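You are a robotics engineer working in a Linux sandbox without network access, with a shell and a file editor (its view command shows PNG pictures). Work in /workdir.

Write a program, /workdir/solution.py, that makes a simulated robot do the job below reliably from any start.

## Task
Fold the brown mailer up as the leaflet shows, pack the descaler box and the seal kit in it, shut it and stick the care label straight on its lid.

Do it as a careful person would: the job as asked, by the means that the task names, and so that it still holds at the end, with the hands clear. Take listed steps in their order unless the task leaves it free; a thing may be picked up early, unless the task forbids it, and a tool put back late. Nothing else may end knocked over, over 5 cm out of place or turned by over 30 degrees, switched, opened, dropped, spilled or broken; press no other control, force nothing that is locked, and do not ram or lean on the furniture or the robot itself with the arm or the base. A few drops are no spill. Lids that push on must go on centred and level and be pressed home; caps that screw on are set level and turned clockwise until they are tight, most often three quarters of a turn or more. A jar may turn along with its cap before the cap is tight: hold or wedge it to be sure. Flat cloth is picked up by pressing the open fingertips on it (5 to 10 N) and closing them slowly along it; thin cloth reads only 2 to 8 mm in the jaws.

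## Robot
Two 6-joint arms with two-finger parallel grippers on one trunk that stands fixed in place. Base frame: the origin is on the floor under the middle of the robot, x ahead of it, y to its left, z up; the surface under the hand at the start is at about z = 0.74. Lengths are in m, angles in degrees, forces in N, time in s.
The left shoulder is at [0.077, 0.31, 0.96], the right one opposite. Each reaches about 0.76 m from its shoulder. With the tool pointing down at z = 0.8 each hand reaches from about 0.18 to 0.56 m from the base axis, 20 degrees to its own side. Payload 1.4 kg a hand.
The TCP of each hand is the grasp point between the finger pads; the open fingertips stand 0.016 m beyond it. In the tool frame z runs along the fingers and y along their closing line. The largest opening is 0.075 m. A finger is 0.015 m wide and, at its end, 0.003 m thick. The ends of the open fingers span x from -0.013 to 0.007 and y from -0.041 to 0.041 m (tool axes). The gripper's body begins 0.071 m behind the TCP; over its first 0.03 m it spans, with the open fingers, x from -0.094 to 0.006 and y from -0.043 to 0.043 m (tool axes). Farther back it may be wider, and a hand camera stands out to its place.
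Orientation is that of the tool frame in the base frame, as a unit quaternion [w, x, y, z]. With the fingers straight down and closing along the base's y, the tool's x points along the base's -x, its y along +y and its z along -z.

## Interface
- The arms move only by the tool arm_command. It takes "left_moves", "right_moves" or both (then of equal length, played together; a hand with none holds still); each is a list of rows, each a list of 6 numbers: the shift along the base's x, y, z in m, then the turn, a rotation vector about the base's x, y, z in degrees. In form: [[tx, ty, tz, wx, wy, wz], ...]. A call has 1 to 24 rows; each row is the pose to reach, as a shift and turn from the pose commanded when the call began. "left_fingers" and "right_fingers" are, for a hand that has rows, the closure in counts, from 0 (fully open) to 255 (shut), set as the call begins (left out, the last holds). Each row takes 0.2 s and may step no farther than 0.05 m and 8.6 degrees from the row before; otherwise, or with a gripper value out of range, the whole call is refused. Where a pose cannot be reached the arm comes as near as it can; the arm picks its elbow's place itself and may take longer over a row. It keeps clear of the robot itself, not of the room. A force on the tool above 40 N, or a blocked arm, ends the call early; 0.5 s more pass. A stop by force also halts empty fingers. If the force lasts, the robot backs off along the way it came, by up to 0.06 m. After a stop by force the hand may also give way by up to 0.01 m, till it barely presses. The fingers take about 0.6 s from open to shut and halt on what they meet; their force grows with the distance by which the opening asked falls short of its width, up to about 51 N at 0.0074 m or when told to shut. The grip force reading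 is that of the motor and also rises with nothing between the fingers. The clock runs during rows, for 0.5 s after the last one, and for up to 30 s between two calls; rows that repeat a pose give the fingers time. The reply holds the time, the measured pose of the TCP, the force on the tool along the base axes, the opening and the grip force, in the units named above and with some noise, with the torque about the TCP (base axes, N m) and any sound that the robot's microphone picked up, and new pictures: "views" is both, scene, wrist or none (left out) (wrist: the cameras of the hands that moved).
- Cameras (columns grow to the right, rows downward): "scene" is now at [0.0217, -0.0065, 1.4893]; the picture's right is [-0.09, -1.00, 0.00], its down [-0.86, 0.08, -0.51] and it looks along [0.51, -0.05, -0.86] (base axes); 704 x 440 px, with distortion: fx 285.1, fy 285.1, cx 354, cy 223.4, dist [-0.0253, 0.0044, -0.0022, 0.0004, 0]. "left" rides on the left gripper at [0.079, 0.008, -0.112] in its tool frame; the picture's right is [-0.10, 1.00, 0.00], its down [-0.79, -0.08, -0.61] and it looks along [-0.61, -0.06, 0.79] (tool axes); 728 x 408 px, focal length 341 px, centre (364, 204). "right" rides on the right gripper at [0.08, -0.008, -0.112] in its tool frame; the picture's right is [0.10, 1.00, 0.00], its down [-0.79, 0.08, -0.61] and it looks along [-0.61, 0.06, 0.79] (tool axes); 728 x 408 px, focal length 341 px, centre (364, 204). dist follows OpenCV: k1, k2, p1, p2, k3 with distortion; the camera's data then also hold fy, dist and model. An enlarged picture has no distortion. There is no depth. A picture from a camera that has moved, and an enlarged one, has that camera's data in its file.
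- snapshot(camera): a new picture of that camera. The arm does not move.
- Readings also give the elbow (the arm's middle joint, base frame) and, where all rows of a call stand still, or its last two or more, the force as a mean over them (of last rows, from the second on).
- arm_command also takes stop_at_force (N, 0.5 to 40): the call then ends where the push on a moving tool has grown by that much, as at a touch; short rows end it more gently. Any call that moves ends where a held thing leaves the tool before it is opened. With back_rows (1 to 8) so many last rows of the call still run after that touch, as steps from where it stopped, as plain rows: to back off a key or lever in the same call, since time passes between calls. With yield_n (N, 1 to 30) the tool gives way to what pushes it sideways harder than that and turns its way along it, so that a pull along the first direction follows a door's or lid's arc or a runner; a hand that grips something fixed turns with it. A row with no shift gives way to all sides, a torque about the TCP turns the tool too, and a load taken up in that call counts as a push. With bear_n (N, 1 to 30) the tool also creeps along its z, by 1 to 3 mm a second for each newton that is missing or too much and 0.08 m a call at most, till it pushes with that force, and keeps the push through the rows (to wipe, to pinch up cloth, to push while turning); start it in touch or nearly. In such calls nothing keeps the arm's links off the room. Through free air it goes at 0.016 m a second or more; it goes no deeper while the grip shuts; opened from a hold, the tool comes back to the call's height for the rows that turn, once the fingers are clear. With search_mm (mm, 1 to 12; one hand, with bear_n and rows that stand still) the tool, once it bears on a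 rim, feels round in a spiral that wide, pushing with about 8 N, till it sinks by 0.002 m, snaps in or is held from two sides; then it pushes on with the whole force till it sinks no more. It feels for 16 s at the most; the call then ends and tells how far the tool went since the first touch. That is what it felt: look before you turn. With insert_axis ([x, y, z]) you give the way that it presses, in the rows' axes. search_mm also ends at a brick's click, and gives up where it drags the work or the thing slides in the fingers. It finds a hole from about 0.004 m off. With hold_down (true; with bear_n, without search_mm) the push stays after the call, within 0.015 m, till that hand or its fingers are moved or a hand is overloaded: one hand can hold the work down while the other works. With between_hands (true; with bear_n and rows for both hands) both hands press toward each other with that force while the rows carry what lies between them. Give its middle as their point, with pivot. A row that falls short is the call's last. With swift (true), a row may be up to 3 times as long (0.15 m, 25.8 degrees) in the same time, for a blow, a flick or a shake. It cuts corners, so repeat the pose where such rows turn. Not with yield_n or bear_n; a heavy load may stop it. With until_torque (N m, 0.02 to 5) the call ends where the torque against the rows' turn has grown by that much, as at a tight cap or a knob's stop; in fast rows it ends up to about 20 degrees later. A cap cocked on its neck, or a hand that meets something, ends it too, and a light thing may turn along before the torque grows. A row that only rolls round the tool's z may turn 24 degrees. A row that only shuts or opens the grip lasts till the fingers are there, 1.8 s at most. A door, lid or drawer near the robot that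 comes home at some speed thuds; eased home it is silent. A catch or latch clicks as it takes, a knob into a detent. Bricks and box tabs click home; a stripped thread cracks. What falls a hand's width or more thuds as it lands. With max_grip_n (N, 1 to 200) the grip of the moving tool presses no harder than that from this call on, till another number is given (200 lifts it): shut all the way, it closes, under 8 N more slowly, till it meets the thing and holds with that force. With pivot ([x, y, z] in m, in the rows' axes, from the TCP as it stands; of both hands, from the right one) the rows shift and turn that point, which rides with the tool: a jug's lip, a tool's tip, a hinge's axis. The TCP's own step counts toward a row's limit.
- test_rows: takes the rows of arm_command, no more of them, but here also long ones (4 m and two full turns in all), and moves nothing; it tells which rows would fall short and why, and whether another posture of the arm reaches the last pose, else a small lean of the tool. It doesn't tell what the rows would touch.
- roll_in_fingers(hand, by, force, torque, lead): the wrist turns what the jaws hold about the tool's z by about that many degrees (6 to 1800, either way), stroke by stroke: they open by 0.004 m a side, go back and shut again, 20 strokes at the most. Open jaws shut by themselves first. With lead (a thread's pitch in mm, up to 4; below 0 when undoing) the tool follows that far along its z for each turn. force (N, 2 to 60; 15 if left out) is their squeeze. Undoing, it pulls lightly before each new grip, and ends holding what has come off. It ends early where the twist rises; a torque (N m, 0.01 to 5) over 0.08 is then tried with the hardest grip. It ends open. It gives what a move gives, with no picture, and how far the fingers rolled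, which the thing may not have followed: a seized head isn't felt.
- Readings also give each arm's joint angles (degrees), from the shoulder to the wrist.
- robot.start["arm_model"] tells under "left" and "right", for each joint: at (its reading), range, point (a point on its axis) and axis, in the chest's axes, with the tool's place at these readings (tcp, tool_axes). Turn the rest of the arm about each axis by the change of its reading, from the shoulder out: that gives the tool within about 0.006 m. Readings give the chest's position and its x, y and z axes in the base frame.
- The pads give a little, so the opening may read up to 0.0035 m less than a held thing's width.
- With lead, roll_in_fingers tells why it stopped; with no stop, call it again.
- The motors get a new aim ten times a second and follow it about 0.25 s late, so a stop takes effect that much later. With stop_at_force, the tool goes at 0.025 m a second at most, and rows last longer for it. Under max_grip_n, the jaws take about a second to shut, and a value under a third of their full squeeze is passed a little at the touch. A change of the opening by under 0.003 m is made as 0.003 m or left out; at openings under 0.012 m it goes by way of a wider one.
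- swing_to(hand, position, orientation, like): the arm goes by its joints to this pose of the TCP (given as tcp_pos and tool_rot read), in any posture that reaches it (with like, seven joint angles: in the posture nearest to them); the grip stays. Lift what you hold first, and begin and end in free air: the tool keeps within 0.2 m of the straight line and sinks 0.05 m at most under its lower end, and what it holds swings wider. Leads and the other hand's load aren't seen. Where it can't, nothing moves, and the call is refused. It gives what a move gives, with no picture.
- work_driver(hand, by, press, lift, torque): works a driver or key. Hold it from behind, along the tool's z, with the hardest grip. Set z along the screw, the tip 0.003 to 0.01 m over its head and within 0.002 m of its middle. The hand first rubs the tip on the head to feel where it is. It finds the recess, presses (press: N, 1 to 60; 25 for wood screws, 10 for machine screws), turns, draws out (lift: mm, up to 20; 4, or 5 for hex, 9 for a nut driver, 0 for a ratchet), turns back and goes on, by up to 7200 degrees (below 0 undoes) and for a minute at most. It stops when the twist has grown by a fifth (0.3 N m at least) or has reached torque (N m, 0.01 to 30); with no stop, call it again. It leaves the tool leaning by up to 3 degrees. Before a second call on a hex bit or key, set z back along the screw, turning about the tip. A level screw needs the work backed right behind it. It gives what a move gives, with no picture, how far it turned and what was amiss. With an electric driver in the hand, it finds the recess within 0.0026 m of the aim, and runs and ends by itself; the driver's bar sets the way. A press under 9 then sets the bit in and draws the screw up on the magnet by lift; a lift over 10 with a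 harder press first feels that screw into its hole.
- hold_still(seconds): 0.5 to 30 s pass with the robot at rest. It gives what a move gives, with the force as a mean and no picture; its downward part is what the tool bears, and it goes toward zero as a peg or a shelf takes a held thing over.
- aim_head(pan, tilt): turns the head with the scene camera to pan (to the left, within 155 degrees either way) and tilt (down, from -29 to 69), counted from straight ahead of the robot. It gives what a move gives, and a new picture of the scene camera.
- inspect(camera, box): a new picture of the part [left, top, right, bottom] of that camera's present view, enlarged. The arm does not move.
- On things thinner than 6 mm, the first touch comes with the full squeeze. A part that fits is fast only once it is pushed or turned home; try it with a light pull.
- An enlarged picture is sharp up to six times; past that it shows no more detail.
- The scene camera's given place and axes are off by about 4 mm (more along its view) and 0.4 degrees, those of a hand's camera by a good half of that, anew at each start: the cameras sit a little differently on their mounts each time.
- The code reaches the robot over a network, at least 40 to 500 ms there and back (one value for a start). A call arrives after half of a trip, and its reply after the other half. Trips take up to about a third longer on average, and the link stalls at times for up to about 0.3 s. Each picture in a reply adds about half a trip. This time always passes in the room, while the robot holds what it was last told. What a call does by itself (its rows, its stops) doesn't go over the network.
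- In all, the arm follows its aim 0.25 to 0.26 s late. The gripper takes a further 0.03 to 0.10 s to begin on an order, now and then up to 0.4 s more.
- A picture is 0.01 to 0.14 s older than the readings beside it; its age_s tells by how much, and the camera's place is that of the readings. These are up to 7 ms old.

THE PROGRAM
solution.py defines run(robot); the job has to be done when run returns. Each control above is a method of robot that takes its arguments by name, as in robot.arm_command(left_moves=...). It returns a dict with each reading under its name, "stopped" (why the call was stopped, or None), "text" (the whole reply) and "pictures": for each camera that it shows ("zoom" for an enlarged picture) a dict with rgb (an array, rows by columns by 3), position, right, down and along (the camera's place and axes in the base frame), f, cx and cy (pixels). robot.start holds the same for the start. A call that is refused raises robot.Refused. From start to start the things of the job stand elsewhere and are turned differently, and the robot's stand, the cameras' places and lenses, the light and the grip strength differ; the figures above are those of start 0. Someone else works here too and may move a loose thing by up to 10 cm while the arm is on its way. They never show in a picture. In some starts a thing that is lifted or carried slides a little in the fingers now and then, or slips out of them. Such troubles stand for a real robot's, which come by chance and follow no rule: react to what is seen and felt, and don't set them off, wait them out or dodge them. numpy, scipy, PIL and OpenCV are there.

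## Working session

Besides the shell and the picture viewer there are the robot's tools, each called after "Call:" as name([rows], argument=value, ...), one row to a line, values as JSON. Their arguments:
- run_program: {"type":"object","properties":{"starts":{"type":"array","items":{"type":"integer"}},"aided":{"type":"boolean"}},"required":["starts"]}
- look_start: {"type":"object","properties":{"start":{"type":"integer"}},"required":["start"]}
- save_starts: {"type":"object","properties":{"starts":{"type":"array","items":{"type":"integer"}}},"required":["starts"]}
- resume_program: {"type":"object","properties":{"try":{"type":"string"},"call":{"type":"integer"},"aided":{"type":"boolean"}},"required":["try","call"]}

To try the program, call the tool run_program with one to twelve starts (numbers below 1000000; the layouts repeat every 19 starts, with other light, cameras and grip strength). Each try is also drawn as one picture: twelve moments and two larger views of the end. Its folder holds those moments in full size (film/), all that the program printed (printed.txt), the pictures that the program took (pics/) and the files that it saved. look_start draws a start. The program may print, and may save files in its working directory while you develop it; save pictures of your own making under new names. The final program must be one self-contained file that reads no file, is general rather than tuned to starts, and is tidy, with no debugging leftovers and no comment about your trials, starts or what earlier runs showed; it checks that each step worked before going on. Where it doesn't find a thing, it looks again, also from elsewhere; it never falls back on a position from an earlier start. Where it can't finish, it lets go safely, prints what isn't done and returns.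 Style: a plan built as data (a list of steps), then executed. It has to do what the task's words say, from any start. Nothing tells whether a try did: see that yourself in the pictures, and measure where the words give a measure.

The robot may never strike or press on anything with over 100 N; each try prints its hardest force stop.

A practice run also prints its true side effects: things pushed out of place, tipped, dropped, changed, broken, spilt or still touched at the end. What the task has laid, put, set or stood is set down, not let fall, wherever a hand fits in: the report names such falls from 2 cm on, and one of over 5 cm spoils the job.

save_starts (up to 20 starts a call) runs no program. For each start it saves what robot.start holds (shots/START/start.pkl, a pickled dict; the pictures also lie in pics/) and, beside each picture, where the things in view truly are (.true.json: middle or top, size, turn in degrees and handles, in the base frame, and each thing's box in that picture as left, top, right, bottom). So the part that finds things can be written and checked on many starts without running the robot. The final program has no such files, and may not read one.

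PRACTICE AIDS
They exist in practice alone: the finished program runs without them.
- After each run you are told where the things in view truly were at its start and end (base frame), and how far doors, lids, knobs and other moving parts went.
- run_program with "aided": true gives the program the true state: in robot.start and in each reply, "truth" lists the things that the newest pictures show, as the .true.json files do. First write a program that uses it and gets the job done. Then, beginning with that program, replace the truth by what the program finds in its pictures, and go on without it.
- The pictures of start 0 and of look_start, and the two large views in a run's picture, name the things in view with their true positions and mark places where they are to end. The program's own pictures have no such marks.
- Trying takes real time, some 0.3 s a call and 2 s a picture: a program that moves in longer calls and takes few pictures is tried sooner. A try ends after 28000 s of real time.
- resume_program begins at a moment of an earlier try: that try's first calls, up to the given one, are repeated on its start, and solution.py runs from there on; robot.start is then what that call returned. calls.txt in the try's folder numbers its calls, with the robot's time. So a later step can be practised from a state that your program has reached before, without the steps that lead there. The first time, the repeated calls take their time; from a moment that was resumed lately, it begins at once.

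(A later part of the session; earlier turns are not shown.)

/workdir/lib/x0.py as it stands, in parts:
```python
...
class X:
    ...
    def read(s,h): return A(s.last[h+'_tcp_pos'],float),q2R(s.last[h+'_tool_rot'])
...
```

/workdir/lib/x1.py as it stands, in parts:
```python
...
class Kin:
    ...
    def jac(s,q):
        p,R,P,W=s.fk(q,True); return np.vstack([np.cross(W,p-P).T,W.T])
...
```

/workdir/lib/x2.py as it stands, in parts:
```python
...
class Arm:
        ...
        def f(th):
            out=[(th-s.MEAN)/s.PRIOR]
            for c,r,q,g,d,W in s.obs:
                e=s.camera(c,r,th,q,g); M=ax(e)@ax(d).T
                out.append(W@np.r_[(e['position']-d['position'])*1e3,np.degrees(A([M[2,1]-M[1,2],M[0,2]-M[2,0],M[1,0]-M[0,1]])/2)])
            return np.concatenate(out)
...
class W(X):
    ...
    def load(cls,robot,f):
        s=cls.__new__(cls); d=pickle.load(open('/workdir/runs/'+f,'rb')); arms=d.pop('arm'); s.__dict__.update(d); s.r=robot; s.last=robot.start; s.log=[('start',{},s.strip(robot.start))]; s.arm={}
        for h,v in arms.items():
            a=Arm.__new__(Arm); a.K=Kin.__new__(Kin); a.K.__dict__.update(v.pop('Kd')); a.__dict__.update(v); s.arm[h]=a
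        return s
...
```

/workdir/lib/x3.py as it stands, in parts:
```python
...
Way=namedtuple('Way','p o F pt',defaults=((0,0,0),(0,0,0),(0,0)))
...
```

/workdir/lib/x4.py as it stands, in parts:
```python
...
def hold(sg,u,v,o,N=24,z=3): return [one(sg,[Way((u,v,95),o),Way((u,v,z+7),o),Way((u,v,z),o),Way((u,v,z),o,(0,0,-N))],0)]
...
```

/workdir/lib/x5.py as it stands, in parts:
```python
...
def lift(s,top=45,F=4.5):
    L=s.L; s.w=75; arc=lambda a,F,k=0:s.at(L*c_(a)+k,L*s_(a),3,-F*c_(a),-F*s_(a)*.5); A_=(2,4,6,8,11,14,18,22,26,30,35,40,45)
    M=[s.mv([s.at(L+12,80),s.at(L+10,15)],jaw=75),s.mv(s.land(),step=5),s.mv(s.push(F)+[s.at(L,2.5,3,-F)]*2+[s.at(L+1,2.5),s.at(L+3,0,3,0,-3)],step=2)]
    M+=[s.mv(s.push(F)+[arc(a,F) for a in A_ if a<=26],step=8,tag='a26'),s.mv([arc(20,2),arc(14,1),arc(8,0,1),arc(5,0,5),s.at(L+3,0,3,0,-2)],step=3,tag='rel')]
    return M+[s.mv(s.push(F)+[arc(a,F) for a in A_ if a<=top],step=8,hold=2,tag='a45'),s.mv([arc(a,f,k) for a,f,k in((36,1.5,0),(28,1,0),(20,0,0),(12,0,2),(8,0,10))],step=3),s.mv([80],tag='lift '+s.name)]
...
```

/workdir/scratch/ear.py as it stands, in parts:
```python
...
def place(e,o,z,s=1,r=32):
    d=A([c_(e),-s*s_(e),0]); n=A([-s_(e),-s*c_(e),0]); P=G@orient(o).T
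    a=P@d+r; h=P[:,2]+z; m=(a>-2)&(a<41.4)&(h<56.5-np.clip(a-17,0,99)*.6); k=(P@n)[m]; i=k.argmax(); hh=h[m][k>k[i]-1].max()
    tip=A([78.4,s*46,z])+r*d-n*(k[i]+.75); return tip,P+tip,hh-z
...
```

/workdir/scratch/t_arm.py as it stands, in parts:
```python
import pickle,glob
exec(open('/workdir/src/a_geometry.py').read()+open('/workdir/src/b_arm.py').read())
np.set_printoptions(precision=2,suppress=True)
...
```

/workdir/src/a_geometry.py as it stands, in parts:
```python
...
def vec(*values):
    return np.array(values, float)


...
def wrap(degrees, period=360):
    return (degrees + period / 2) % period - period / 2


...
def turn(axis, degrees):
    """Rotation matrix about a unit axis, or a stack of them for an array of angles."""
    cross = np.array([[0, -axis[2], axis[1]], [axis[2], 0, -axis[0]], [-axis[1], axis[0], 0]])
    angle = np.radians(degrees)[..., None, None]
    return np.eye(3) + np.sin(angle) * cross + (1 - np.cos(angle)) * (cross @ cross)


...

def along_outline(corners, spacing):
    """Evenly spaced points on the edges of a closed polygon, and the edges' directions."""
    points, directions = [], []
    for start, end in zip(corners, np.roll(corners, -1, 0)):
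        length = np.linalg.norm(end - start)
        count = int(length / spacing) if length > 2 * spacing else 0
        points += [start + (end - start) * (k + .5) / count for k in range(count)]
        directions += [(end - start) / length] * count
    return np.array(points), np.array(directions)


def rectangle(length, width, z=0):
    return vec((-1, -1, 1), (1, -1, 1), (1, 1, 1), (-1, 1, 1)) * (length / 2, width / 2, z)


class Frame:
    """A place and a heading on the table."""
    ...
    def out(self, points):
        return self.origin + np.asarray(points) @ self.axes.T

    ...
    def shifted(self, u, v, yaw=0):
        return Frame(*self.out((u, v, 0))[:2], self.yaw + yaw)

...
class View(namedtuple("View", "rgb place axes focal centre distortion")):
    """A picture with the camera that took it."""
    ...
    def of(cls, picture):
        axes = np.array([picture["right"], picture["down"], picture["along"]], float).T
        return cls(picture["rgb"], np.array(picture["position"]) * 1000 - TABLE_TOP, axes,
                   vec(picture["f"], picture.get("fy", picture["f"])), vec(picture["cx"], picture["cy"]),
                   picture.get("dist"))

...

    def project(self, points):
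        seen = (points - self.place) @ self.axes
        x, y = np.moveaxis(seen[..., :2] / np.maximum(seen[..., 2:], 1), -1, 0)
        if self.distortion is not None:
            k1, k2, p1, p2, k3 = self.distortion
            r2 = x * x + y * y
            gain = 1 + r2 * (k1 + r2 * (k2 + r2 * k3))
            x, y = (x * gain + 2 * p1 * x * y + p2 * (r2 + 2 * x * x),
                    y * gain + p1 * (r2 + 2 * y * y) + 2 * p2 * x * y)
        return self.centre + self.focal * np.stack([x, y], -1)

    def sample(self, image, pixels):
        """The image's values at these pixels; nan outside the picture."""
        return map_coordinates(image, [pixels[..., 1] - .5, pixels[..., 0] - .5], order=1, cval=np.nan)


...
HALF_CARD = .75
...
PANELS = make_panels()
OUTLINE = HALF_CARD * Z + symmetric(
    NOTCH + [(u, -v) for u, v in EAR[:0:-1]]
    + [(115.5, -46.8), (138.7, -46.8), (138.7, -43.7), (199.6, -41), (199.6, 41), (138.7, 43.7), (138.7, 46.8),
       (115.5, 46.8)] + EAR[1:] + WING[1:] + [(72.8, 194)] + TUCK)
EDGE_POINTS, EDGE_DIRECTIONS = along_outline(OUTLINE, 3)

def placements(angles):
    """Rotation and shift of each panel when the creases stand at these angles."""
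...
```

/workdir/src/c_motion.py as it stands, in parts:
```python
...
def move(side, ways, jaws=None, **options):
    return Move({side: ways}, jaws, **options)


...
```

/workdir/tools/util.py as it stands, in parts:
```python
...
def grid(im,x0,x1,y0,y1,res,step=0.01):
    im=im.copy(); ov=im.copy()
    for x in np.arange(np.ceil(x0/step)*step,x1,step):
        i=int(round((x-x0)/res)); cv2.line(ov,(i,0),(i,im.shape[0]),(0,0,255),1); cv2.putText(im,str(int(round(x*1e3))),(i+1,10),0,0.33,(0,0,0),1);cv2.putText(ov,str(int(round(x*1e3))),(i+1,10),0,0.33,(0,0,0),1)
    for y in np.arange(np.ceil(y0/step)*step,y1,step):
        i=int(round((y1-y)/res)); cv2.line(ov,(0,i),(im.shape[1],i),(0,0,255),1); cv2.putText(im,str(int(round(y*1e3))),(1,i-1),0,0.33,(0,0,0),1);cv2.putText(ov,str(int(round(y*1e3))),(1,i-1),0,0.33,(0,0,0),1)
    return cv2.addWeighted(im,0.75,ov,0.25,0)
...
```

```bash
cd /workdir && cat > src/d_vision.py <<'E'
# ---------------------------------------------------------------- seeing

Hues = namedtuple("Hues", "warm pink light")
Block = namedtuple("Block", "length width height")
GOODS, BOARD_TOP = Block(78, 48, 18), 8
LABEL, FEEDER, LABEL_TO_FEEDER = Block(80, 46, 0), Block(120, 118, 75), 60


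def hues(view, table=(0, 0, 0)):
    """Log colour ratios against the table's: card is warm, white and red are pink, green is the opposite."""
    red, green, blue = np.moveaxis(np.log(cv2.GaussianBlur(view.rgb.astype(np.float32), (0, 0), .7) + 8), -1, 0)
    return Hues((red - blue) / 2 - table[0], (red + blue) / 2 - green - table[1], green - table[2])


def table_hue(view):
    """The commonest colour in front of the robot."""
    pixels = view.project(grid(np.arange(330, 620, 8), np.arange(-450, 450, 8), [0]))
    samples = np.column_stack([view.sample(image, pixels) for image in hues(view)])
    samples = samples[samples[:, 2] > np.nanpercentile(samples[:, 2], 80) - .5]
    votes = (np.linalg.norm(samples[::20, None, :2] - samples[:, :2], axis=2) < .025).sum(1)
    return np.median(samples[np.linalg.norm(samples[:, :2] - samples[::20][votes.argmax(), :2], axis=1) < .03], 0)


def ramp(values, middle, width):
    return np.clip((values - middle) / width, -1, 1)


def card_evidence(seen):
    """1 on card, -1 on the table, 0 on whatever may hide either."""
    return ramp(seen.warm, .075, .04) * ((seen.light > -1) & (np.abs(seen.pink) < .04 + np.abs(seen.warm) / 4))


def lit_warmth(view):
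    seen = hues(view)
    return np.where(seen.light > 4.2, seen.warm, np.nan)


def block_faces(frame, block, bottom):
    low, high = (frame.out(rectangle(block.length, block.width, z)) for z in (bottom, bottom + block.height))
    return [high] + [vec(low[k - 1], low[k], high[k], high[k - 1]) for k in range(4 if block.height else 0)]


def mailer_faces(frame, angles):
    return [frame.out(PANELS[name].corners @ rotation.T + shift) for name, (rotation, shift) in placements(angles).items()]


def cover(view, faces):
    """The pixels that these faces fill."""
    mask = np.zeros(view.rgb.shape[:2], np.uint8)
    pixels = np.int32(8 * np.clip(view.project(np.concatenate(faces)) - .5, -9999, 9999))
    for corners in np.split(pixels, np.cumsum([len(face) for face in faces[:-1]])):
        cv2.fillPoly(mask, [corners], 1, shift=3)
    return mask


def overlap(view, evidence, faces):
    mask = cover(view, faces)
    return cv2.mean(evidence, mask)[0] * cv2.countNonZero(mask)


def climb(score, start, steps, scales=(4, 2, 1)):
    """Pattern search for the highest score."""
    best, top = start, score(start)
    for scale in scales:
        last = None
        while top != last:
            last = top
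            for change in scale * np.vstack([np.diag(steps), -np.diag(steps)]):
                while (value := score(best + change)) > top:
                    best, top = best + change, value
    return best, top


def rim_samples(view, faces):
    """Points on the outer rim of the faces as blends of their corners, with outward normals in the picture."""
    corners, mask = np.concatenate(faces), cover(view, faces).astype(np.float32)
    blends, directions = edge_blends(faces, 3)
    points = blends @ corners
    pixels = view.project(points)
    normals = (view.project(points + directions) - pixels) @ vec((0, -1), (1, 0))
    normals /= np.linalg.norm(normals, axis=1, keepdims=True) + 1e-9
    outward = view.sample(mask, pixels - 2.5 * normals) - view.sample(mask, pixels + 2.5 * normals)
    keep = np.abs(outward) > .7
    return blends[keep], normals[keep] * np.sign(outward[keep, None])


Fit = namedtuple("Fit", "values matches share information")


def fit_rim(image, contrast, model, guess, spread, reaches):
    """Fits a model's rim to the places where the image drops, seeking within ever fewer pixels of it.

    The model turns values into a view and faces.
    """
    values, nothing = guess, Fit(guess, 0, 0, None)
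    for reach in reaches:
        view, faces = model(values)
        blends, normals = rim_samples(view, faces)
        pixels = view.project(blends @ np.concatenate(faces))
        offsets = np.arange(-reach - 2, reach + 2.1, .5)
        profiles = view.sample(image, pixels[:, None] + normals[:, None] * offsets[:, None])
        drops = np.nan_to_num(profiles[:, :-8] - profiles[:, 8:])
        peaks, found = drops.argmax(1)[:, None], drops.max(1) > contrast
        if found.sum() < 20:
            return nothing
        weights = np.maximum(drops - .6 * drops.max(1, keepdims=True), 1e-9) * (np.abs(np.arange(drops.shape[1]) - peaks) < 8)
        targets = pixels + normals * (weights @ offsets[4:-4] / weights.sum(1))[:, None]

        def misfit(trial):
            view, faces = model(trial)
            gaps = ((view.project(blends @ np.concatenate(faces)) - targets) * normals).sum(1)
            return np.r_[gaps[found], (trial - guess) / spread]

        result = least_squares(misfit, values, loss="cauchy", f_scale=max(.5, reach / 6), max_nfev=20)
        values = result.x
    matches = int((np.abs(result.fun[:-len(guess)]) < 1.2).sum())
    return Fit(values, matches, matches / len(found), result.jac.T @ result.jac)


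def blobs(view, mask, z, area):
    """Frames along the long sides of the patches in a mask that have about this area at this height."""
    contours, _ = cv2.findContours(cv2.morphologyEx(np.uint8(mask), cv2.MORPH_CLOSE, np.ones((3, 3))),
                                   cv2.RETR_LIST, cv2.CHAIN_APPROX_SIMPLE)
    frames = []
    for contour in contours:
        centre, sides, yaw = cv2.minAreaRect(np.float32(view.onto(contour[:, 0] + .5, z)[:, :2]))
        if .4 < sides[0] * sides[1] / area < 2.5:
            frames.append(Frame(*centre, yaw + 90 * (sides[0] < sides[1])))
    return frames


def find_blank(view, table):
    """The flat blank, wherever it lies and however it is turned."""
    view = view.shrunk(2)
    evidence = card_evidence(hues(view, table))
    places = grid(np.arange(250, 650, 10), np.arange(-400, 400, 10), [0])
    middle = places[np.nanargmax(view.sample(cv2.blur(evidence, (35, 35)), view.project(places)))]
    blank = BLANK - BLANK_MIDDLE
    pose, _ = max((climb(lambda pose: overlap(view, evidence, [Frame(*pose).out(blank)]), vec(*middle[:2], yaw), (4, 4, 2))
                   for yaw in range(0, 360, 30)), key=lambda found: found[1])
    return Frame(*pose).shifted(*-BLANK_MIDDLE[:2])


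def fit_block(view, image, contrast, frame, block, bottom):
    fit = fit_rim(image, contrast, lambda pose: (view, block_faces(Frame(*pose), block, bottom)),
                  frame.pose, vec(20, 20, 20), (12, 6, 3))
    return Frame(*fit.values), fit.share


def find_goods(view, table, pinkness, bottom):
    """The red (pinkness 1) or green (-1) one of the goods, lying flat at this height."""
    colour = pinkness * hues(view, table).pink
    evidence = ramp(colour, .12, .05)
    found = [climb(lambda pose: overlap(view, evidence + .3, block_faces(Frame(*pose), GOODS, bottom)), seed.pose, (1, 1, 2))
             for seed in blobs(view, evidence > 0, bottom + GOODS.height, GOODS.length * GOODS.width)]
    fits = [fit_block(view, colour, .07, Frame(*pose), GOODS, bottom) for pose, _ in found]
    return max(fits, key=lambda fit: fit[1], default=(None, 0))


def feeder_of(label):
    return label.shifted(0, LABEL_TO_FEEDER)


def find_label(view, table):
    """The white label on its dark feeder, with v toward the feeder."""
    seen, found = hues(view, table), []
    white = ramp(seen.light, -.45, .2) * np.where(seen.light < -.45, 1, ramp(seen.pink, .025, .02))
    dark = -ramp(seen.light, -.55, .2)

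    def score(pose):
        label = block_faces(Frame(*pose), LABEL, FEEDER.height)
        return overlap(view, white - dark, label) + overlap(view, dark, label + block_faces(feeder_of(Frame(*pose)), FEEDER, 0))

    for seed in blobs(view, (seen.light > -.35) & (seen.pink > .03), FEEDER.height, LABEL.length * LABEL.width):
        for way_round in (0, 180):
            pose, top = climb(score, seed.shifted(0, 0, way_round).pose, (1, 1, 2))
            frame, share = fit_block(view, seen.light, .3, Frame(*pose), LABEL, FEEDER.height)
            found.append((top * share, frame, share))
    return max(found, key=lambda each: each[0], default=(0, None, 0))[1:]


E
python3 - <<'E'
import re
p='/workdir/src/a_geometry.py'; s=open(p).read()
a=s.index('def along_outline'); b=s.index('def rectangle')
s=s[:a]+'''def grid(*axes):
    return np.stack(np.meshgrid(*axes, indexing="ij"), -1).reshape(-1, len(axes)).astype(float)


def edge_blends(faces, spacing):
    """Weights that turn the corners of polygons into evenly spaced points on their edges, and the edges' directions."""
    ends = np.cumsum([len(face) for face in faces])
    corners, following = np.concatenate(faces), np.arange(ends[-1]) + 1
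    following[ends - 1] = np.r_[0, ends[:-1]]
    edges = corners[following] - corners
    lengths = np.linalg.norm(edges, axis=1)
    counts = np.int32(lengths / spacing) * (lengths > 2 * spacing)
    edge = np.repeat(np.arange(len(corners)), counts)
    share = np.concatenate([(np.arange(count) + .5) / max(count, 1) for count in counts])[:, None]
    unit = np.eye(len(corners))
    return unit[edge] * (1 - share) + unit[following[edge]] * share, edges[edge] / lengths[edge, None]


'''+s[b:]
s=s.replace('''    def project(self, points):''','''    def shrunk(self, times):
        rgb = cv2.resize(self.rgb, None, fx=1 / times, fy=1 / times, interpolation=cv2.INTER_AREA)
        return self._replace(rgb=rgb, focal=self.focal / times, centre=self.centre / times)

    def onto(self, pixels, z):
        """Where the rays of these pixels come to a height, leaving distortion aside."""
        rays = np.column_stack([(pixels - self.centre) / self.focal, np.ones(len(pixels))]) @ self.axes.T
        return self.place + rays * ((z - self.place[2]) / np.minimum(rays[:, 2:], -.01))

    def project(self, points):''')
s=s.replace('OUTLINE = HALF_CARD','BLANK = HALF_CARD').replace('EDGE_POINTS, EDGE_DIRECTIONS = along_outline(OUTLINE, 3)','BLANK_MIDDLE = vec(0, 45, 0)')
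open(p,'w').write(s)
E
cat > scratch/t_vis.py <<'E'
import pickle,json,glob,time
for f in('a_geometry','d_vision'): exec(open(f'/workdir/src/{f}.py').read())
np.set_printoptions(precision=1,suppress=True,linewidth=200)
for s in range(19):
    st=pickle.load(open(f'/workdir/shots/{s}/start.pkl','rb')); v=View.of(st['pictures']['scene'])
    T={t['name']:t for f in glob.glob(f'/workdir/shots/{s}/pics/*.true.json') for t in json.load(open(f))['things']}
    def err(f,n,per=360):
        if f is None: return 'none'
        if n not in T: return f'?{f.pose}'
        return vec(*(f.origin[:2]-np.array(T[n]['centre'][:2])*1000),wrap(f.yaw-T[n]['yaw'],per))
    t0=time.time(); tb=table_hue(v); b=find_blank(v,tb); t1=time.time()
    fit=fit_rim(lit_warmth(v),.06,lambda p:(v,mailer_faces(Frame(*p),{})),b.pose,vec(20,20,10),(6,3,2)); t2=time.time()
    r=find_goods(v,tb,1,8); g=find_goods(v,tb,-1,8); l=find_label(v,tb)
    print(s,err(b,'brown mailer'),err(Frame(*fit.values),'brown mailer'),f'{fit.share:.2f}','red',err(r[0],'seal kit',180),f'{r[1]:.2f}','grn',err(g[0],'descaler box',180),f'{g[1]:.2f}','lab',err(l[0],'care label'),f'{l[1]:.2f}',vec(t1-t0,t2-t1,time.time()-t2))
E
python3 scratch/t_vis.py
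```

```text
0 [2.7 3.8 0. ] [ 0.8  4.2 -0. ] 0.90 red [-0.7  3.2 -0.5] 0.79 grn [1.  4.2 1.7] 0.83 lab [1.6 7.  0. ] 0.81 [0.2 0.1 4.2]
1 [8.3 4.9 0. ] [8.9 6.4 0.1] 0.78 red [10.8  7.3  2.4] 0.86 grn [12.2  8.5  1.8] 0.83 lab [ 7.6  6.7 -0.8] 0.89 [0.2 0.1 2.5]
2 [-4.9 -3.9  0. ] [-6.4 -1.8 -0.1] 0.94 red [-10.7  -5.7  -3.8] 0.51 grn [-6.7 -5.9 -2.3] 0.74 lab [-6.   1.8 -0.5] 0.95 [0.2 0.1 3.8]
3 [ 1.7 -0.6 -1. ] [ 1.6 -0.6 -0.2] 0.76 red [-254.6 -386.5  -18.2] 0.40 grn [3.5 2.  3.2] 0.80 lab [ 1.4 -2.7  6.5] 0.55 [0.2 0.1 3.5]
4 [-6.3 -0.6  0. ] [-3.   0.8  0.2] 0.79 red [-4.6 -4.4 -0.6] 0.46 grn [-3.3 -0.2 -0. ] 0.66 lab [-5.9  5.9 -0.1] 0.83 [0.2 0.1 2.9]
5 [ 6.2 -6.3  0. ] [ 7.9 -3.6 -0.1] 0.66 red [ 4.  -4.4  1.4] 0.59 grn [ 5.8 -2.5  4.1] 0.75 lab [-577.5  569.3   25.3] 0.59 [0.2 0.1 3.1]
6 [2.7 6.4 0. ] [1.  4.3 0.6] 0.76 red [-6.   4.1  9.6] 0.56 grn [ 1.   3.4 -5.1] 0.69 lab [-506.8 -126.2  107.5] 0.39 [0.1 0.1 3.2]
7 [-0.3 -4.2  1. ] [ 3.1 -1.1  0.3] 0.55 red [ 3.9 -5.  -3.3] 0.71 grn [ 3.4 -2.6 -6.3] 0.72 lab [1.5 4.5 1. ] 0.74 [0.1 0.1 3.6]
8 [-3.3 -0.6  1. ] [-4.   2.6  0.3] 0.90 red [-339.7 -517.5  -13.6] 0.48 grn [-9.5 -1.8 -2.4] 0.40 lab [-1.   6.3  0.2] 0.90 [0.2 0.1 2.8]
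9 [-3.5  7.9  0. ] [-1.2  9.1  0.3] 0.74 red [-0.5 10.2 -0.8] 0.83 grn [-0.7  8.7 -1.7] 0.80 lab [-314.7 -343.2   39.7] 0.53 [0.2 0.1 3.5]
10 [-2.7 -3.9 -1. ] [-1.5 -3.6  0.1] 0.83 red [-2.5 -4.   0.7] 0.89 grn [-1.3 -3.5  2.1] 0.71 lab [-0.6 -4.3  0.8] 0.96 [0.1 0.1 1.5]
11 [-0.3  4.4  0. ] [-1.8  3.8 -0.1] 0.76 red [ 1.   1.8 -3.2] 0.68 grn [ 0.5  2.6 -2.1] 0.69 lab [ 603.7 1026.7  154.4] 0.74 [0.1 0.1 3.7]
12 [4.8 1.8 1. ] [5.7 3.1 0.4] 0.76 red [6.1 5.6 0.8] 0.89 grn [5.4 6.4 2.1] 0.86 lab [7.6 0.3 0.9] 0.93 [0.2 0.1 2.1]
13 [-0.4 -5.3 -1. ] [-1.5 -6.  -0.2] 0.72 red [-4.2 -8.9 -0.6] 0.84 grn [181.8 509.9  55.1] 0.55 lab [-426.1 -306.5   25.7] 0.45 [0.2 0.1 3.9]
14 [ 6. -4.  1.] [ 6.1 -0.9 -0.1] 1.00 red [ 3.8 -2.3 -0.5] 0.69 grn [ 5.6 -2.  -4.2] 0.67 lab [ 8.4 -2.   0.2] 0.63 [0.2 0.1 3.3]
15 [-3.3  3.6 -1. ] [-1.6  3.  -0.4] 0.83 red [-2.8  0.5  5.2] 0.73 grn [-2.9 -0.7  3.7] 0.60 lab [-3.2  5.2  0.4] 0.95 [0.2 0.1 5.2]
16 [-13.9  -0.1  -1. ] [-8.2  2.3  0.1] 0.85 red [-8.6 -0.4  4.6] 0.62 grn [301.4 543.4 -81.9] 0.35 lab [-8.1  1.6  5.4] 0.54 [0.2 0.1 3.1]
17 [ 0.8 -7.2  0. ] [ 1.1 -5.5  0. ] 0.60 red [-1.5 -7.4  0.8] 0.88 grn [ 0.1 -8.2  1.9] 0.80 lab [-438.2  800.1  -84.3] 0.38 [0.2 0.1 4.6]
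18 [2.7 0.8 0. ] [ 3.2  1.9 -0.7] 0.97 red [ 5.3 -1.1 -0.5] 0.88 grn [ 5.1 -0.8 -0.5] 0.88 lab [0.5 6.1 0.7] 0.57 [0.1 0.1 2.6]
```

```bash
cd /workdir && cat > src/e_moves.py <<'E'
# ---------------------------------------------------------------- hand movements, in the mailer's frame

BLADE = vec(*[(x, way * half, -back) for x, back, half in ((6.5, 0, 1.7), (-5.5, 0, 1.7), (7, 8, 3.1), (-12.8, 8, 3.1))
              for way in (1, -1)])
LID_HINGE, LID_DEPTH, WING_HINGE = vec(0, 46, 58.5), 90.2, vec(72.8, 46, 58.5)


def resting(yaw=0):
    """Beside the mailer, clear of it however it is folded."""
    return Way((190, -20, 115), aim(yaw, 22))


def against(point, normal, tool, force):
    """The closed fingers lying against a face of the card and pushing along its normal."""
    return Way(point - normal * ((BLADE @ tool.T @ normal).max() + HALF_CARD), tool, force * normal)


def look_up(table, value):
    """Interpolates the rows of a table by its first column."""
    keys, *columns = vec(*table).T
    return [np.interp(value, keys, column) for column in columns]


Hold = namedtuple("Hold", "at lean tilt force")
ON_FLOOR = Hold((45, 15, 3), 0, 30, 24)
BEFORE_LID = Hold((35, -12, 3), -25, 40, 24)
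ON_OUTER_WALL = Hold((126, 0, 3), 0, 30, 24)
IN_TRAY = Hold((8, 3, 3), -30, 24, 15)
ON_WALL_TOP = Hold((79, -12, 60.5), -20, 30, 10)


def hold_down(side, hold):
    (u, v, z), tool = hold.at, aim(0, hold.tilt, hold.lean)
    return [move(side, [Way((140, -20, 110), tool), Way((u, v, 95), tool), Way((u, v, z + 7), tool), Way(hold.at, tool),
                        Way(hold.at, tool, -hold.force * Z)], 0)]


def let_go(side, hold):
    return [move(side, [hold.at[2] + 1, 95, Way((140, -20, 110), aim(0, hold.tilt, hold.lean)), resting()])]


class Flap(namedtuple("Flap", "hinge outward length yaw lean")):
    """A flap that lies on the table and is raised by its free edge."""

    def way(self, out, up, tilt=3, push_out=0, push_up=0, jaws=0):
        along_u, along_v, _ = self.outward
        tool = aim(self.yaw, tilt * along_u + self.lean * abs(along_v), tilt * along_v - self.lean * abs(along_u))
        return Way(self.hinge + out * self.outward + up * Z, tool, push_out * self.outward + push_up * Z,
                   (0, np.sign(tool[:, 1] @ self.outward) * jaws / 2))

    def pad(self, beyond, up, push_in=0, push_up=0):
        """The outer pad of the open hand, this far beyond the free edge."""
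        return self.way(self.length + beyond, up, 3, -push_in, push_up, OPEN)

    def pad_on_arc(self, angle, push=4.5, beyond=0):
        return self.pad(self.length * (cos(angle) - 1) + beyond, self.length * sin(angle),
                        push * cos(angle), -push * sin(angle) / 2)

    def pry(self, side):
        """Bends the flap up with a pad on its edge, in three ever deeper bites, so that it stays off the table."""
        pad, arc = self.pad, self.pad_on_arc
        bite = [pad(0, 0, 4.5, -3), pad(0, 0, 6, -3), pad(0, 0, 4.5)]
        rise = [arc(angle) for angle in (2, 4, 6, 8, 11, 14, 18, 22, 26, 30, 35, 40, 45)]
        return [move(side, [pad(12, 80), pad(10, 15)], OPEN),
                move(side, [pad(8, 8), pad(4, 3), pad(4, 0, 0, -3)], step=5),
                move(side, bite + [pad(0, 2.5, 4.5)] * 2 + [pad(1, 2.5), pad(3, 0, 0, -3)], step=2),
                move(side, bite + rise[:9], step=8),
                move(side, [arc(20, 2), arc(14, 1), arc(8, 0, 1), arc(5, 0, 5), pad(3, 0, 0, -2)], step=3),
                move(side, bite + rise, step=8, wait=2),
                move(side, [arc(36, 1.5), arc(28, 1), arc(20, 0), arc(12, 0, 2), arc(8, 0, 10)], step=3),
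                move(side, [80])]

    def slip_under(self, side, z=4, depth=2):
        """Brings the closed fingers under the free edge."""
        return [move(side, [self.way(self.length + 14, 80, 22)], 0),
                move(side, [self.way(self.length + 14, z + 8, 22)]),
                move(side, [self.way(self.length + 8, z, 22), self.way(self.length - depth, z, 22, -1)], step=4)]

    def behind(self, angle, tilt=22, push_in=0, push=.7, depth=9):
        """The closed fingers behind the flap when it stands at this angle."""
        slope = max(angle, 100 - tilt)
        height = HALF_CARD + self.length * sin(angle) - depth * sin(slope) - 2 * cos(slope) * (angle > 90)
        return self.way(self.length * cos(angle) - depth * cos(slope) + 2.5 * sin(slope), max(1, height), tilt,
                        -push * sin(angle) - push_in * cos(angle), push * cos(angle) - push_in * sin(angle))


SIDE_FLAP = Flap(vec(141, -15, 0), X, 58.6, 0, 0)
FRONT_FLAP = Flap(vec(50, -46, 0), -Y, 57.8, 90, 0)
WING_FLAP = Flap(vec(72.8, 158, 0), X, 49.7, 0, 15)


def pry_side(side):
    return SIDE_FLAP.pry(side) + [move(side, [resting()])]


def pry_wing(side):
    return WING_FLAP.pry(side) + [move(side, [resting()])]


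def pry_front(side):
    return [move(side, [resting(90)])] + FRONT_FLAP.pry(side) + [move(side, [resting(90), resting()])]


def lift_overhanging_front(side):
    """Where the front wall stands out over the table's edge, the fingers get under it at once."""
    rise = [FRONT_FLAP.behind(angle, push_in=1) for angle in range(10, 51, 8)]
    return ([move(side, [resting(90), Way((120, -110, 100), aim(90, 0, -22))])] + FRONT_FLAP.slip_under(side, -7, 3)
            + [move(side, rise + rise[-2:0:-1], step=6), move(side, [FRONT_FLAP.way(75, 12, 22), 90, resting(90), resting()])])


def behind_lid(angle, radius, tilt=50, push=0, u=58, lean=0):
    """The closed fingers behind the lid, which stands in line with the back wall at this angle."""
    normal = vec(0, -sin(angle), cos(angle))
    on_lid = vec(u, 46 + radius * cos(angle), HALF_CARD + radius * sin(angle))
    return Way(on_lid - normal * (6 * sin(angle) + 2 * abs(cos(angle)) + HALF_CARD), aim(0, tilt, lean), push * normal)


def raising_lid(angle, push=.4):
    way = behind_lid(angle, np.interp(angle, (20, 70, 90, 120), (110, 105, 85, 50)),
                     np.interp(angle, (10, 40, 130, 150), (54, 50, 50, 45)), push,
                     np.interp(angle, (10, 45, 80), (75, 70, 58)), np.interp(angle, (20, 60), (-18, 0)))
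    return way._replace(force=way.force + np.interp(angle, (30, 70), (-1.5, 0)) * X)


def raise_lid(side):
    """Gets under the lid by way of its wing, raises it with the back wall and lets it down again."""
    wedge = [Way((u, 156, z), aim(0, tilt, -18), -push * X) for u, z, tilt, push in ((98, 5, 46, 0), (88, 4, 52, 1), (77, 4, 54, 1.5))]
    return WING_FLAP.slip_under(side) + [
        move(side, [WING_FLAP.behind(angle, angle + 6, 1, .4) for angle in (20, 26, 32)], step=8),
        move(side, wedge, step=5),
        move(side, [raising_lid(angle) for angle in (5, 10, 15, 20, 30, 40)], step=8),
        move(side, [raising_lid(angle) for angle in (50, 60, 70, 80, 85)], step=12),
        move(side, [behind_lid(angle, 105, u=62) for angle in range(75, 14, -10)], step=12)]


def crease_back_wall(side):
    """Folds the back wall far over, so that it springs back to upright."""
    return [move(side, [behind_lid(angle, 105, push=.2, u=62) for angle in range(25, 76, 10)]
                 + [raising_lid(angle) for angle in range(80, 131, 10)], step=12),
            move(side, [raising_lid(140, 1), raising_lid(150, 2), raising_lid(158, 3), raising_lid(165, 4)], step=10, wait=40),
            move(side, [behind_lid(angle, 48) for angle in range(150, 74, -10)], step=8),
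            move(side, [Way((150, 75, 70), aim(0, 45)), Way((190, 60, 100), aim(0, 35)), resting()])]


def straighten_wing(side):
    """Bends the pried wing back, out of the way of the side wall."""
    def pinch(angle, out=41, up=115):
        lid = turn(X, np.interp(angle, (-45, 10), (4, 0))) @ turn(Z, -angle)
        return Way(vec(72.8, 46, HALF_CARD) + lid @ (out, 0, up), lid @ aim(90, 17))

    return [move(side, [Way((170, -10, 170), aim(45, 22)), pinch(27, 55, 160)], 44),
            move(side, [pinch(27)]),
            move(side, [pinch(27)], 0, wait=3),
            move(side, [pinch(angle) for angle in np.linspace(27, -38, 9)], wait=15),
            move(side, [pinch(angle) for angle in np.linspace(-38, -8, 4)]),
            move(side, [pinch(-8)], 44, wait=2),
            move(side, [pinch(-8, 55, 165), Way((180, -10, 160), aim(60, 22)), resting()])]


def crease_front_wall(side):
    behind = FRONT_FLAP.behind
    return [move(side, [resting(90), Way((120, -110, 100), aim(90, 0, -22))])] + FRONT_FLAP.slip_under(side) + [
        move(side, [behind(angle, push_in=2) for angle in range(16, 65, 8)], step=8),
        move(side, [behind(angle) for angle in range(72, 137, 8)], step=8),
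        move(side, [behind(144, push=1.5), behind(152, push=2.5), behind(160, push=3.5), behind(165, push=4)], step=8, wait=40),
        move(side, [behind(angle, push=0) for angle in range(150, 69, -10)] + [90], step=8),
        move(side, [resting(90), resting()])]


def behind_ear(end, angle, postures, radius=32, push=.45):
    """The fingers behind an ear of the back (end 1) or front (-1) wall; postures: angle, height, yaw, tilt, lean."""
    height, *posture = look_up(postures, angle)
    on_ear = vec(78.4 + radius * cos(angle), end * (46 - radius * sin(angle)), height)
    return against(on_ear, vec(-sin(angle), -end * cos(angle), 0), aim(*posture), push)


def fold_back_ear(side):
    """Sweeps the ear in low down, where it does not jam, then higher up and far over."""
    low = (0, 7, 0, 40, 5), (34, 8, 0, 40, -5), (68, 9, 0, 45, -25), (100, 9, 0, 48, -28)
    high = ((34, 22, 0, 42, -12), (60, 22, 0, 46, -24), (90, 19, 10, 48, -30), (100, 18, 45, 45, -30),
            (112, 17, 80, 35, -28), (130, 15, 90, 5, -26), (165, 11, 90, 0, -28))
    back = (90, 6, 90, 5, -12), (120, 7, 90, 0, -20), (150, 10, 90, 0, -26)
    return [move(side, [Way(at, aim(0, 40, 5)) for at in ((165, 75, 90), (155, 75, 14))], 0),
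            move(side, [Way((112, 72, 8), aim(0, 40, 5))]),
            move(side, [behind_ear(1, angle, low) for angle in np.linspace(-12, 104, 13)], wait=8),
            move(side, [behind_ear(1, angle, low, push=0) for angle in range(90, 29, -15)]),
            move(side, [behind_ear(1, angle, high) for angle in range(30, 151, 10)]),
            move(side, [behind_ear(1, angle, high, push=.9) for angle in (158, 167)], wait=20),
            move(side, [behind_ear(1, angle, back, push=0) for angle in range(150, 104, -15)] + [Way((95, -4, 8), aim(90, 5, -10))]),
            move(side, [Way((110, -10, 40), aim(90, 5, -10)), Way((130, -15, 90), aim(90, 10, -5)), resting(90), resting()])]


def fold_front_ear(side):
    sweep = ((-10, 7, -55, 7, -10), (10, 8, -55, 7, -14), (30, 9, -48, 7, -20), (50, 10, -45, 9, -25),
             (90, 10, -45, 21, -26), (130, 8, -45, 35, -14), (150, 6, -42, 40, -6), (170, 6, -35, 35, 4))
    back = [(angle, 5, *posture) for angle, _, *posture in sweep]
    first, last = aim(-55, 7, -10), aim(-45, 21, -26)
    return [move(side, [Way((160, -70, 100), aim(-30, 10, -5)), Way((125, -80, 90), first)], 0),
            move(side, [Way((113, -76, 8), first)]),
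            move(side, [behind_ear(-1, angle, sweep, 36) for angle in range(-20, 151, 10)]),
            move(side, [behind_ear(-1, angle, sweep, 36, 1) for angle in (160, 170)], wait=15),
            move(side, [behind_ear(-1, angle, back, 36, 0) for angle in range(160, 89, -14)] + [Way((100, -15, 8), last)]),
            move(side, [Way((125, -15, 90), last), resting()])]


def right_back_wall(side):
    """Nudges the back wall upright again."""
    return [move(side, [Way((190, 90, 110), aim(0, 40)), behind_lid(48, 100, u=150)], 0),
            move(side, [behind_lid(48, 100, u=62)]),
            move(side, [behind_lid(angle, 100, push=.1, u=62) for angle in (55, 65, 75, 83, 87)], step=10),
            move(side, [behind_lid(65, 100, u=62), Way((165, 95, 110), aim(0, 45)), Way((190, 70, 110), aim(0, 35)), resting()])]


def right_front_wall(side):
    def at(u, v, z):
        return Way((u, v, z), aim(90, 0, -22))

    return [move(side, [resting(90), at(120, -100, 100), at(50, -80, 90), at(50, -76, 48)], 0),
            move(side, [at(50, -46, 48)], step=5),
            move(side, [at(50, -70, 48), at(60, -80, 90), at(120, -100, 100), resting(90), resting()])]


def behind_inner_wall(outer, inner, radius, tilt, lean=0, jaws=0, push=.2, v=-4):
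    """The outer finger behind the inner wall, given the slopes of the outer and the inner wall."""
    middle, normal = (outer + inner) / 2, vec(-sin(inner), 0, cos(inner))
    top = vec(80.6 + 58.1 * cos(outer) + 2.5 * cos(middle), v, HALF_CARD + 58.1 * sin(outer) + 2.5 * sin(middle))
    return Way(top + radius * vec(cos(inner), 0, sin(inner)) - normal * (2.5 if inner < 150 else 1),
               aim(0, tilt, lean), push * normal, (0, jaws / 2))


def roll_side_wall(side):
    """Raises the side flap against the ears and turns its inner wall over them."""
    def under_edge(outer, inner, tilt):
        slope, way = max(inner, 100 - tilt), behind_inner_wall(outer, inner, 58, tilt, v=-15)
        return way._replace(at=way.at - 10 * vec(cos(slope), 0, sin(slope)), force=way.force - .5 * X)

    rise = (32, 47, 46, 0), (42, 47, 44, -5), (52, 47, 38, -12), (62, 47, 30, -20), (72, 47, 22, -27), (82, 45, 14, -30), (88, 45, 8, -32)
    return SIDE_FLAP.slip_under(side) + [
        move(side, [under_edge(*each) for each in ((2, 16, 26), (6, 25, 32), (11, 33, 38), (17, 42, 44), (24, 49, 46))], step=8),
        move(side, [behind_inner_wall(outer, outer + 22, *rest) for outer, *rest in rise], step=10),
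        move(side, [behind_inner_wall(88, 110, 45, 5, -32, 48)], 48),
        move(side, [behind_inner_wall(90, inner, 44, 0, -32, 48, .45) for inner in range(130, 211, 20)], step=10)] + seat_side_wall(side)


def seat_side_wall(side):
    """Squeezes the double wall shut and drags it down, so that its tabs click into the floor."""
    tool = aim(0, 0, -32)

    def astride(z, jaws):
        return Way((83, -4, z), tool, touch=(0, -jaws / 2))

    def around(z, push=0):
        return Way((78.1, -4, z), tool, -push * Z)

    return [move(side, [astride(27, 32)], 32),
            move(side, [astride(20, 24), astride(15, 24)], 24),
            move(side, [around(18)], 0, wait=3, grip=200),
            move(side, [around(18)], 0, wait=4, grip=5),
            move(side, [around(17, 4), around(15, 8), around(12, 8)], step=2, wait=2),
            move(side, [around(14)]),
            move(side, [around(14)], 26, wait=1, grip=200),
            move(side, [100, Way((170, -25, 110), aim(0, 15, -20)), resting()])]


def fold_wing(side):
    postures = (0, 90, 45, 0), (60, 90, 47, -8), (120, 90, 45, -16), (175, 90, 40, -25)

    def behind(angle, push=.4):
        wing = turn(X, np.interp(angle, (0, 20, 90, 150, 175), (0, 8, 0, -8, -12)) * (push > 0)) @ turn(Z, -angle)
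        return against(WING_HINGE + wing @ (40, 0, 50), wing @ -Y, aim(*look_up(postures, angle)), push)

    return [move(side, [Way((170, -10, 120), aim(90, 35)), Way((165, 72, 115), aim(90, 45))], 0),
            move(side, [behind(angle) for angle in (-35, *range(-10, 172, 13), 172)], wait=12),
            move(side, [behind(angle, 0) for angle in (150, 130, 110, 95)] + [Way((100, 0, 110), aim(90, 45, -10))]),
            move(side, [Way((170, -15, 120), aim(90, 30)), resting()])]


def on_tuck_flap(lid, tuck, radius, u):
    """A point of the tuck flap and the flap's turn from upright, given the angles of its and the lid's creases."""
    flap = turn(X, lid + tuck)
    return LID_HINGE + u * X + turn(X, lid) @ Z * LID_DEPTH + flap @ Z * radius, flap


def crease_tuck_flap(side):
    def pinch(lid, tuck, radius=33):
        point, flap = on_tuck_flap(lid, tuck, radius, 20)
        return Way(point, flap @ aim(90, 25))

    return [move(side, [Way((170, -10, 200), aim(60, 22)), Way((90, 40, 235), aim(90, 25)), pinch(0, 0, 75)], 44),
            move(side, [pinch(0, 0)]),
            move(side, [pinch(0, 0)], 0, wait=3),
            move(side, [pinch(-15 * share, 90 * share) for share in np.linspace(0, 1, 9)], wait=8),
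            move(side, [pinch(-5, 45)]),
            move(side, [pinch(-5, 45)], 30, wait=2),
            move(side, [pinch(-5, 45, 75), Way((170, -20, 200), aim(90, 22)), resting(90), resting()])]


def shut_lid(side, jaws=42):
    """The half open hand caps the tuck flap: the front finger steers it in, the rear one drives the lid down."""
    def cap(lid, tuck):
        point, flap = on_tuck_flap(lid, tuck, 35, 25)
        point, normal, leans = point + flap @ Y, turn(X, lid) @ Y, np.linspace(-35, 5, 81)
        rear_tips = point + jaws * turn(X, -leans) @ Y
        lean = leans[np.abs((rear_tips - LID_HINGE) @ normal - 1).argmin()] if lid > 25 else 3
        return Way(point, aim(90, 25).T.T if lean == 0 else turn(X, -lean) @ aim(90, 25),
                   -.6 * flap @ Y - .5 * normal * (lid > 25), (6, jaws / 2))

    caps = [cap(*each) for each in ((0, 20), (2, 40), (5, 60), (8, 80), (10, 95), (14, 106), (22, 110), (32, 111),
                                    (42, 112), (50, 112), (56, 112), (60, 112), (64, 112))]
    radius = np.linalg.norm((caps[-1].at - jaws * caps[-1].tool @ Y - LID_HINGE)[1:])

    def on_lid(lid, lean, push):
        return Way(LID_HINGE + turn(X, lid) @ (25, 1, radius), turn(X, -lean) @ aim(90, 25), -push * turn(X, lid) @ Y, (6, -jaws / 2))

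    return [move(side, [resting(90), Way((170, -20, 200), aim(90, 22)), caps[0]._replace(at=caps[0].at + (0, -10, 40), force=0 * Z)], jaws),
            move(side, caps[:6]),
            move(side, caps[6:9]),
            move(side, caps[9:], step=6),
            move(side, [on_lid(66, -20, 1.5), on_lid(70, -10, 1.5), on_lid(75, -2, 1.5)], step=6),
            move(side, [on_lid(82, 2, 2), on_lid(88, 2, 2), on_lid(90, 2, 2), on_lid(90, 3, 5)], step=6, wait=3),
            move(side, [on_lid(90, 3, 0), on_lid(70, 3, 0), 110], step=5),
            move(side, [resting(90), resting()])]


E
sed -i 's/aim(90, 25).T.T if lean == 0 else turn(X, -lean) @ aim(90, 25)/turn(X, -lean) @ aim(90, 25)/' src/e_moves.py
cat > scratch/t_port.py <<'E'
# compare the ported waypoints with the old ones
old={}; exec(''.join(open(f'/workdir/lib/x{i}.py').read() for i in range(8)),old)
for f in('a_geometry','b_arm','c_motion','e_moves'): exec(open(f'/workdir/src/{f}.py').read())
def O(M): 
    return [np.r_[w.p,(w.o if np.ndim(w.o)==2 else old['ori'](*w.o)).ravel(),w.F,w.pt,m['step']] for m in M if 'ways' in m for w in m['ways'].get(1,[]) if not np.isscalar(w)]
def N(M): return [np.r_[w.at,w.tool.ravel(),w.force,w.touch,m.step] for m in M for w in m.ways.get(1,[]) if not np.isscalar(w)]
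def cmp(n,a,b):
    a,b=np.array(O(a)),np.array(N(b)); d=np.abs(a[:,None]-b).max(2)
    print(n,len(a),len(b),'old only',[a[i,[0,1,2,12,13,14]].round(1).tolist() for i in np.where(d.min(1)>.02)[0]],'new only',[b[i,[0,1,2,12,13,14]].round(1).tolist() for i in np.where(d.min(0)>.02)[0]])
o=old
cmp('side',o['side'](1).lift(),pry_side(1)); cmp('front',o['front'](1).lift(),pry_front(1)); cmp('wing',o['wing'](1).lift(),pry_wing(1))
cmp('back',o['backwall'](1),raise_lid(1)+crease_back_wall(1)); cmp('unwing',o['unwing'](1),straighten_wing(1)); cmp('fw',o['frontwall'](1),crease_front_wall(1))
cmp('be',o['backear'](1),fold_back_ear(1)); cmp('fe',o['frontear'](1),fold_front_ear(1)); cmp('nudge',o['nudge_back'](1),right_back_wall(1))
cmp('roll',o['rollup'](1)+o['seat'](1),roll_side_wall(1)); cmp('fwing',o['foldwing'](1),fold_wing(1)); cmp('tuck',o['foldtuck'](1),crease_tuck_flap(1)); cmp('shut',o['shut'](1),shut_lid(1))
E
python3 scratch/t_port.py
```

```text
side 50 51 old only [] new only [[190.0, -20.0, 115.0, 0.0, 0.0, 0.0]]
front 50 53 old only [] new only [[190.0, -20.0, 115.0, 0.0, 0.0, 0.0], [190.0, -20.0, 115.0, 0.0, 0.0, 0.0], [190.0, -20.0, 115.0, 0.0, 0.0, 0.0]]
wing 50 51 old only [] new only [[190.0, -20.0, 115.0, 0.0, 0.0, 0.0]]
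back 56 55 old only [[58.0, -1.2, 17.8, 0.0, -1.0, -3.9]] new only []
unwing 21 21 old only [] new only []
fw 38 37 old only [[50.0, 0.5, 15.3, -0.0, 1.0, -3.9]] new only []
be 45 45 old only [] new only []
fe 32 32 old only [] new only []
nudge 12 12 old only [] new only []
roll 31 34 old only [] new only [[170.0, -25.0, 110.0, 0.0, 0.0, 0.0], [190.0, -20.0, 115.0, 0.0, 0.0, 0.0]]
fwing 25 25 old only [] new only []
tuck 17 20 old only [] new only [[170.0, -20.0, 200.0, 0.0, 0.0, 0.0], [190.0, -20.0, 115.0, 0.0, 0.0, 0.0], [190.0, -20.0, 115.0, 0.0, 0.0, 0.0]]
s 53.04165430873724 [25.     -1.2558 82.5895]
shut 23 27 old only [] new only [[190.0, -20.0, 115.0, 0.0, 0.0, 0.0], [170.0, -20.0, 200.0, 0.0, 0.0, 0.0], [190.0, -20.0, 115.0, 0.0, 0.0, 0.0], [190.0, -20.0, 115.0, 0.0, 0.0, 0.0]]
```

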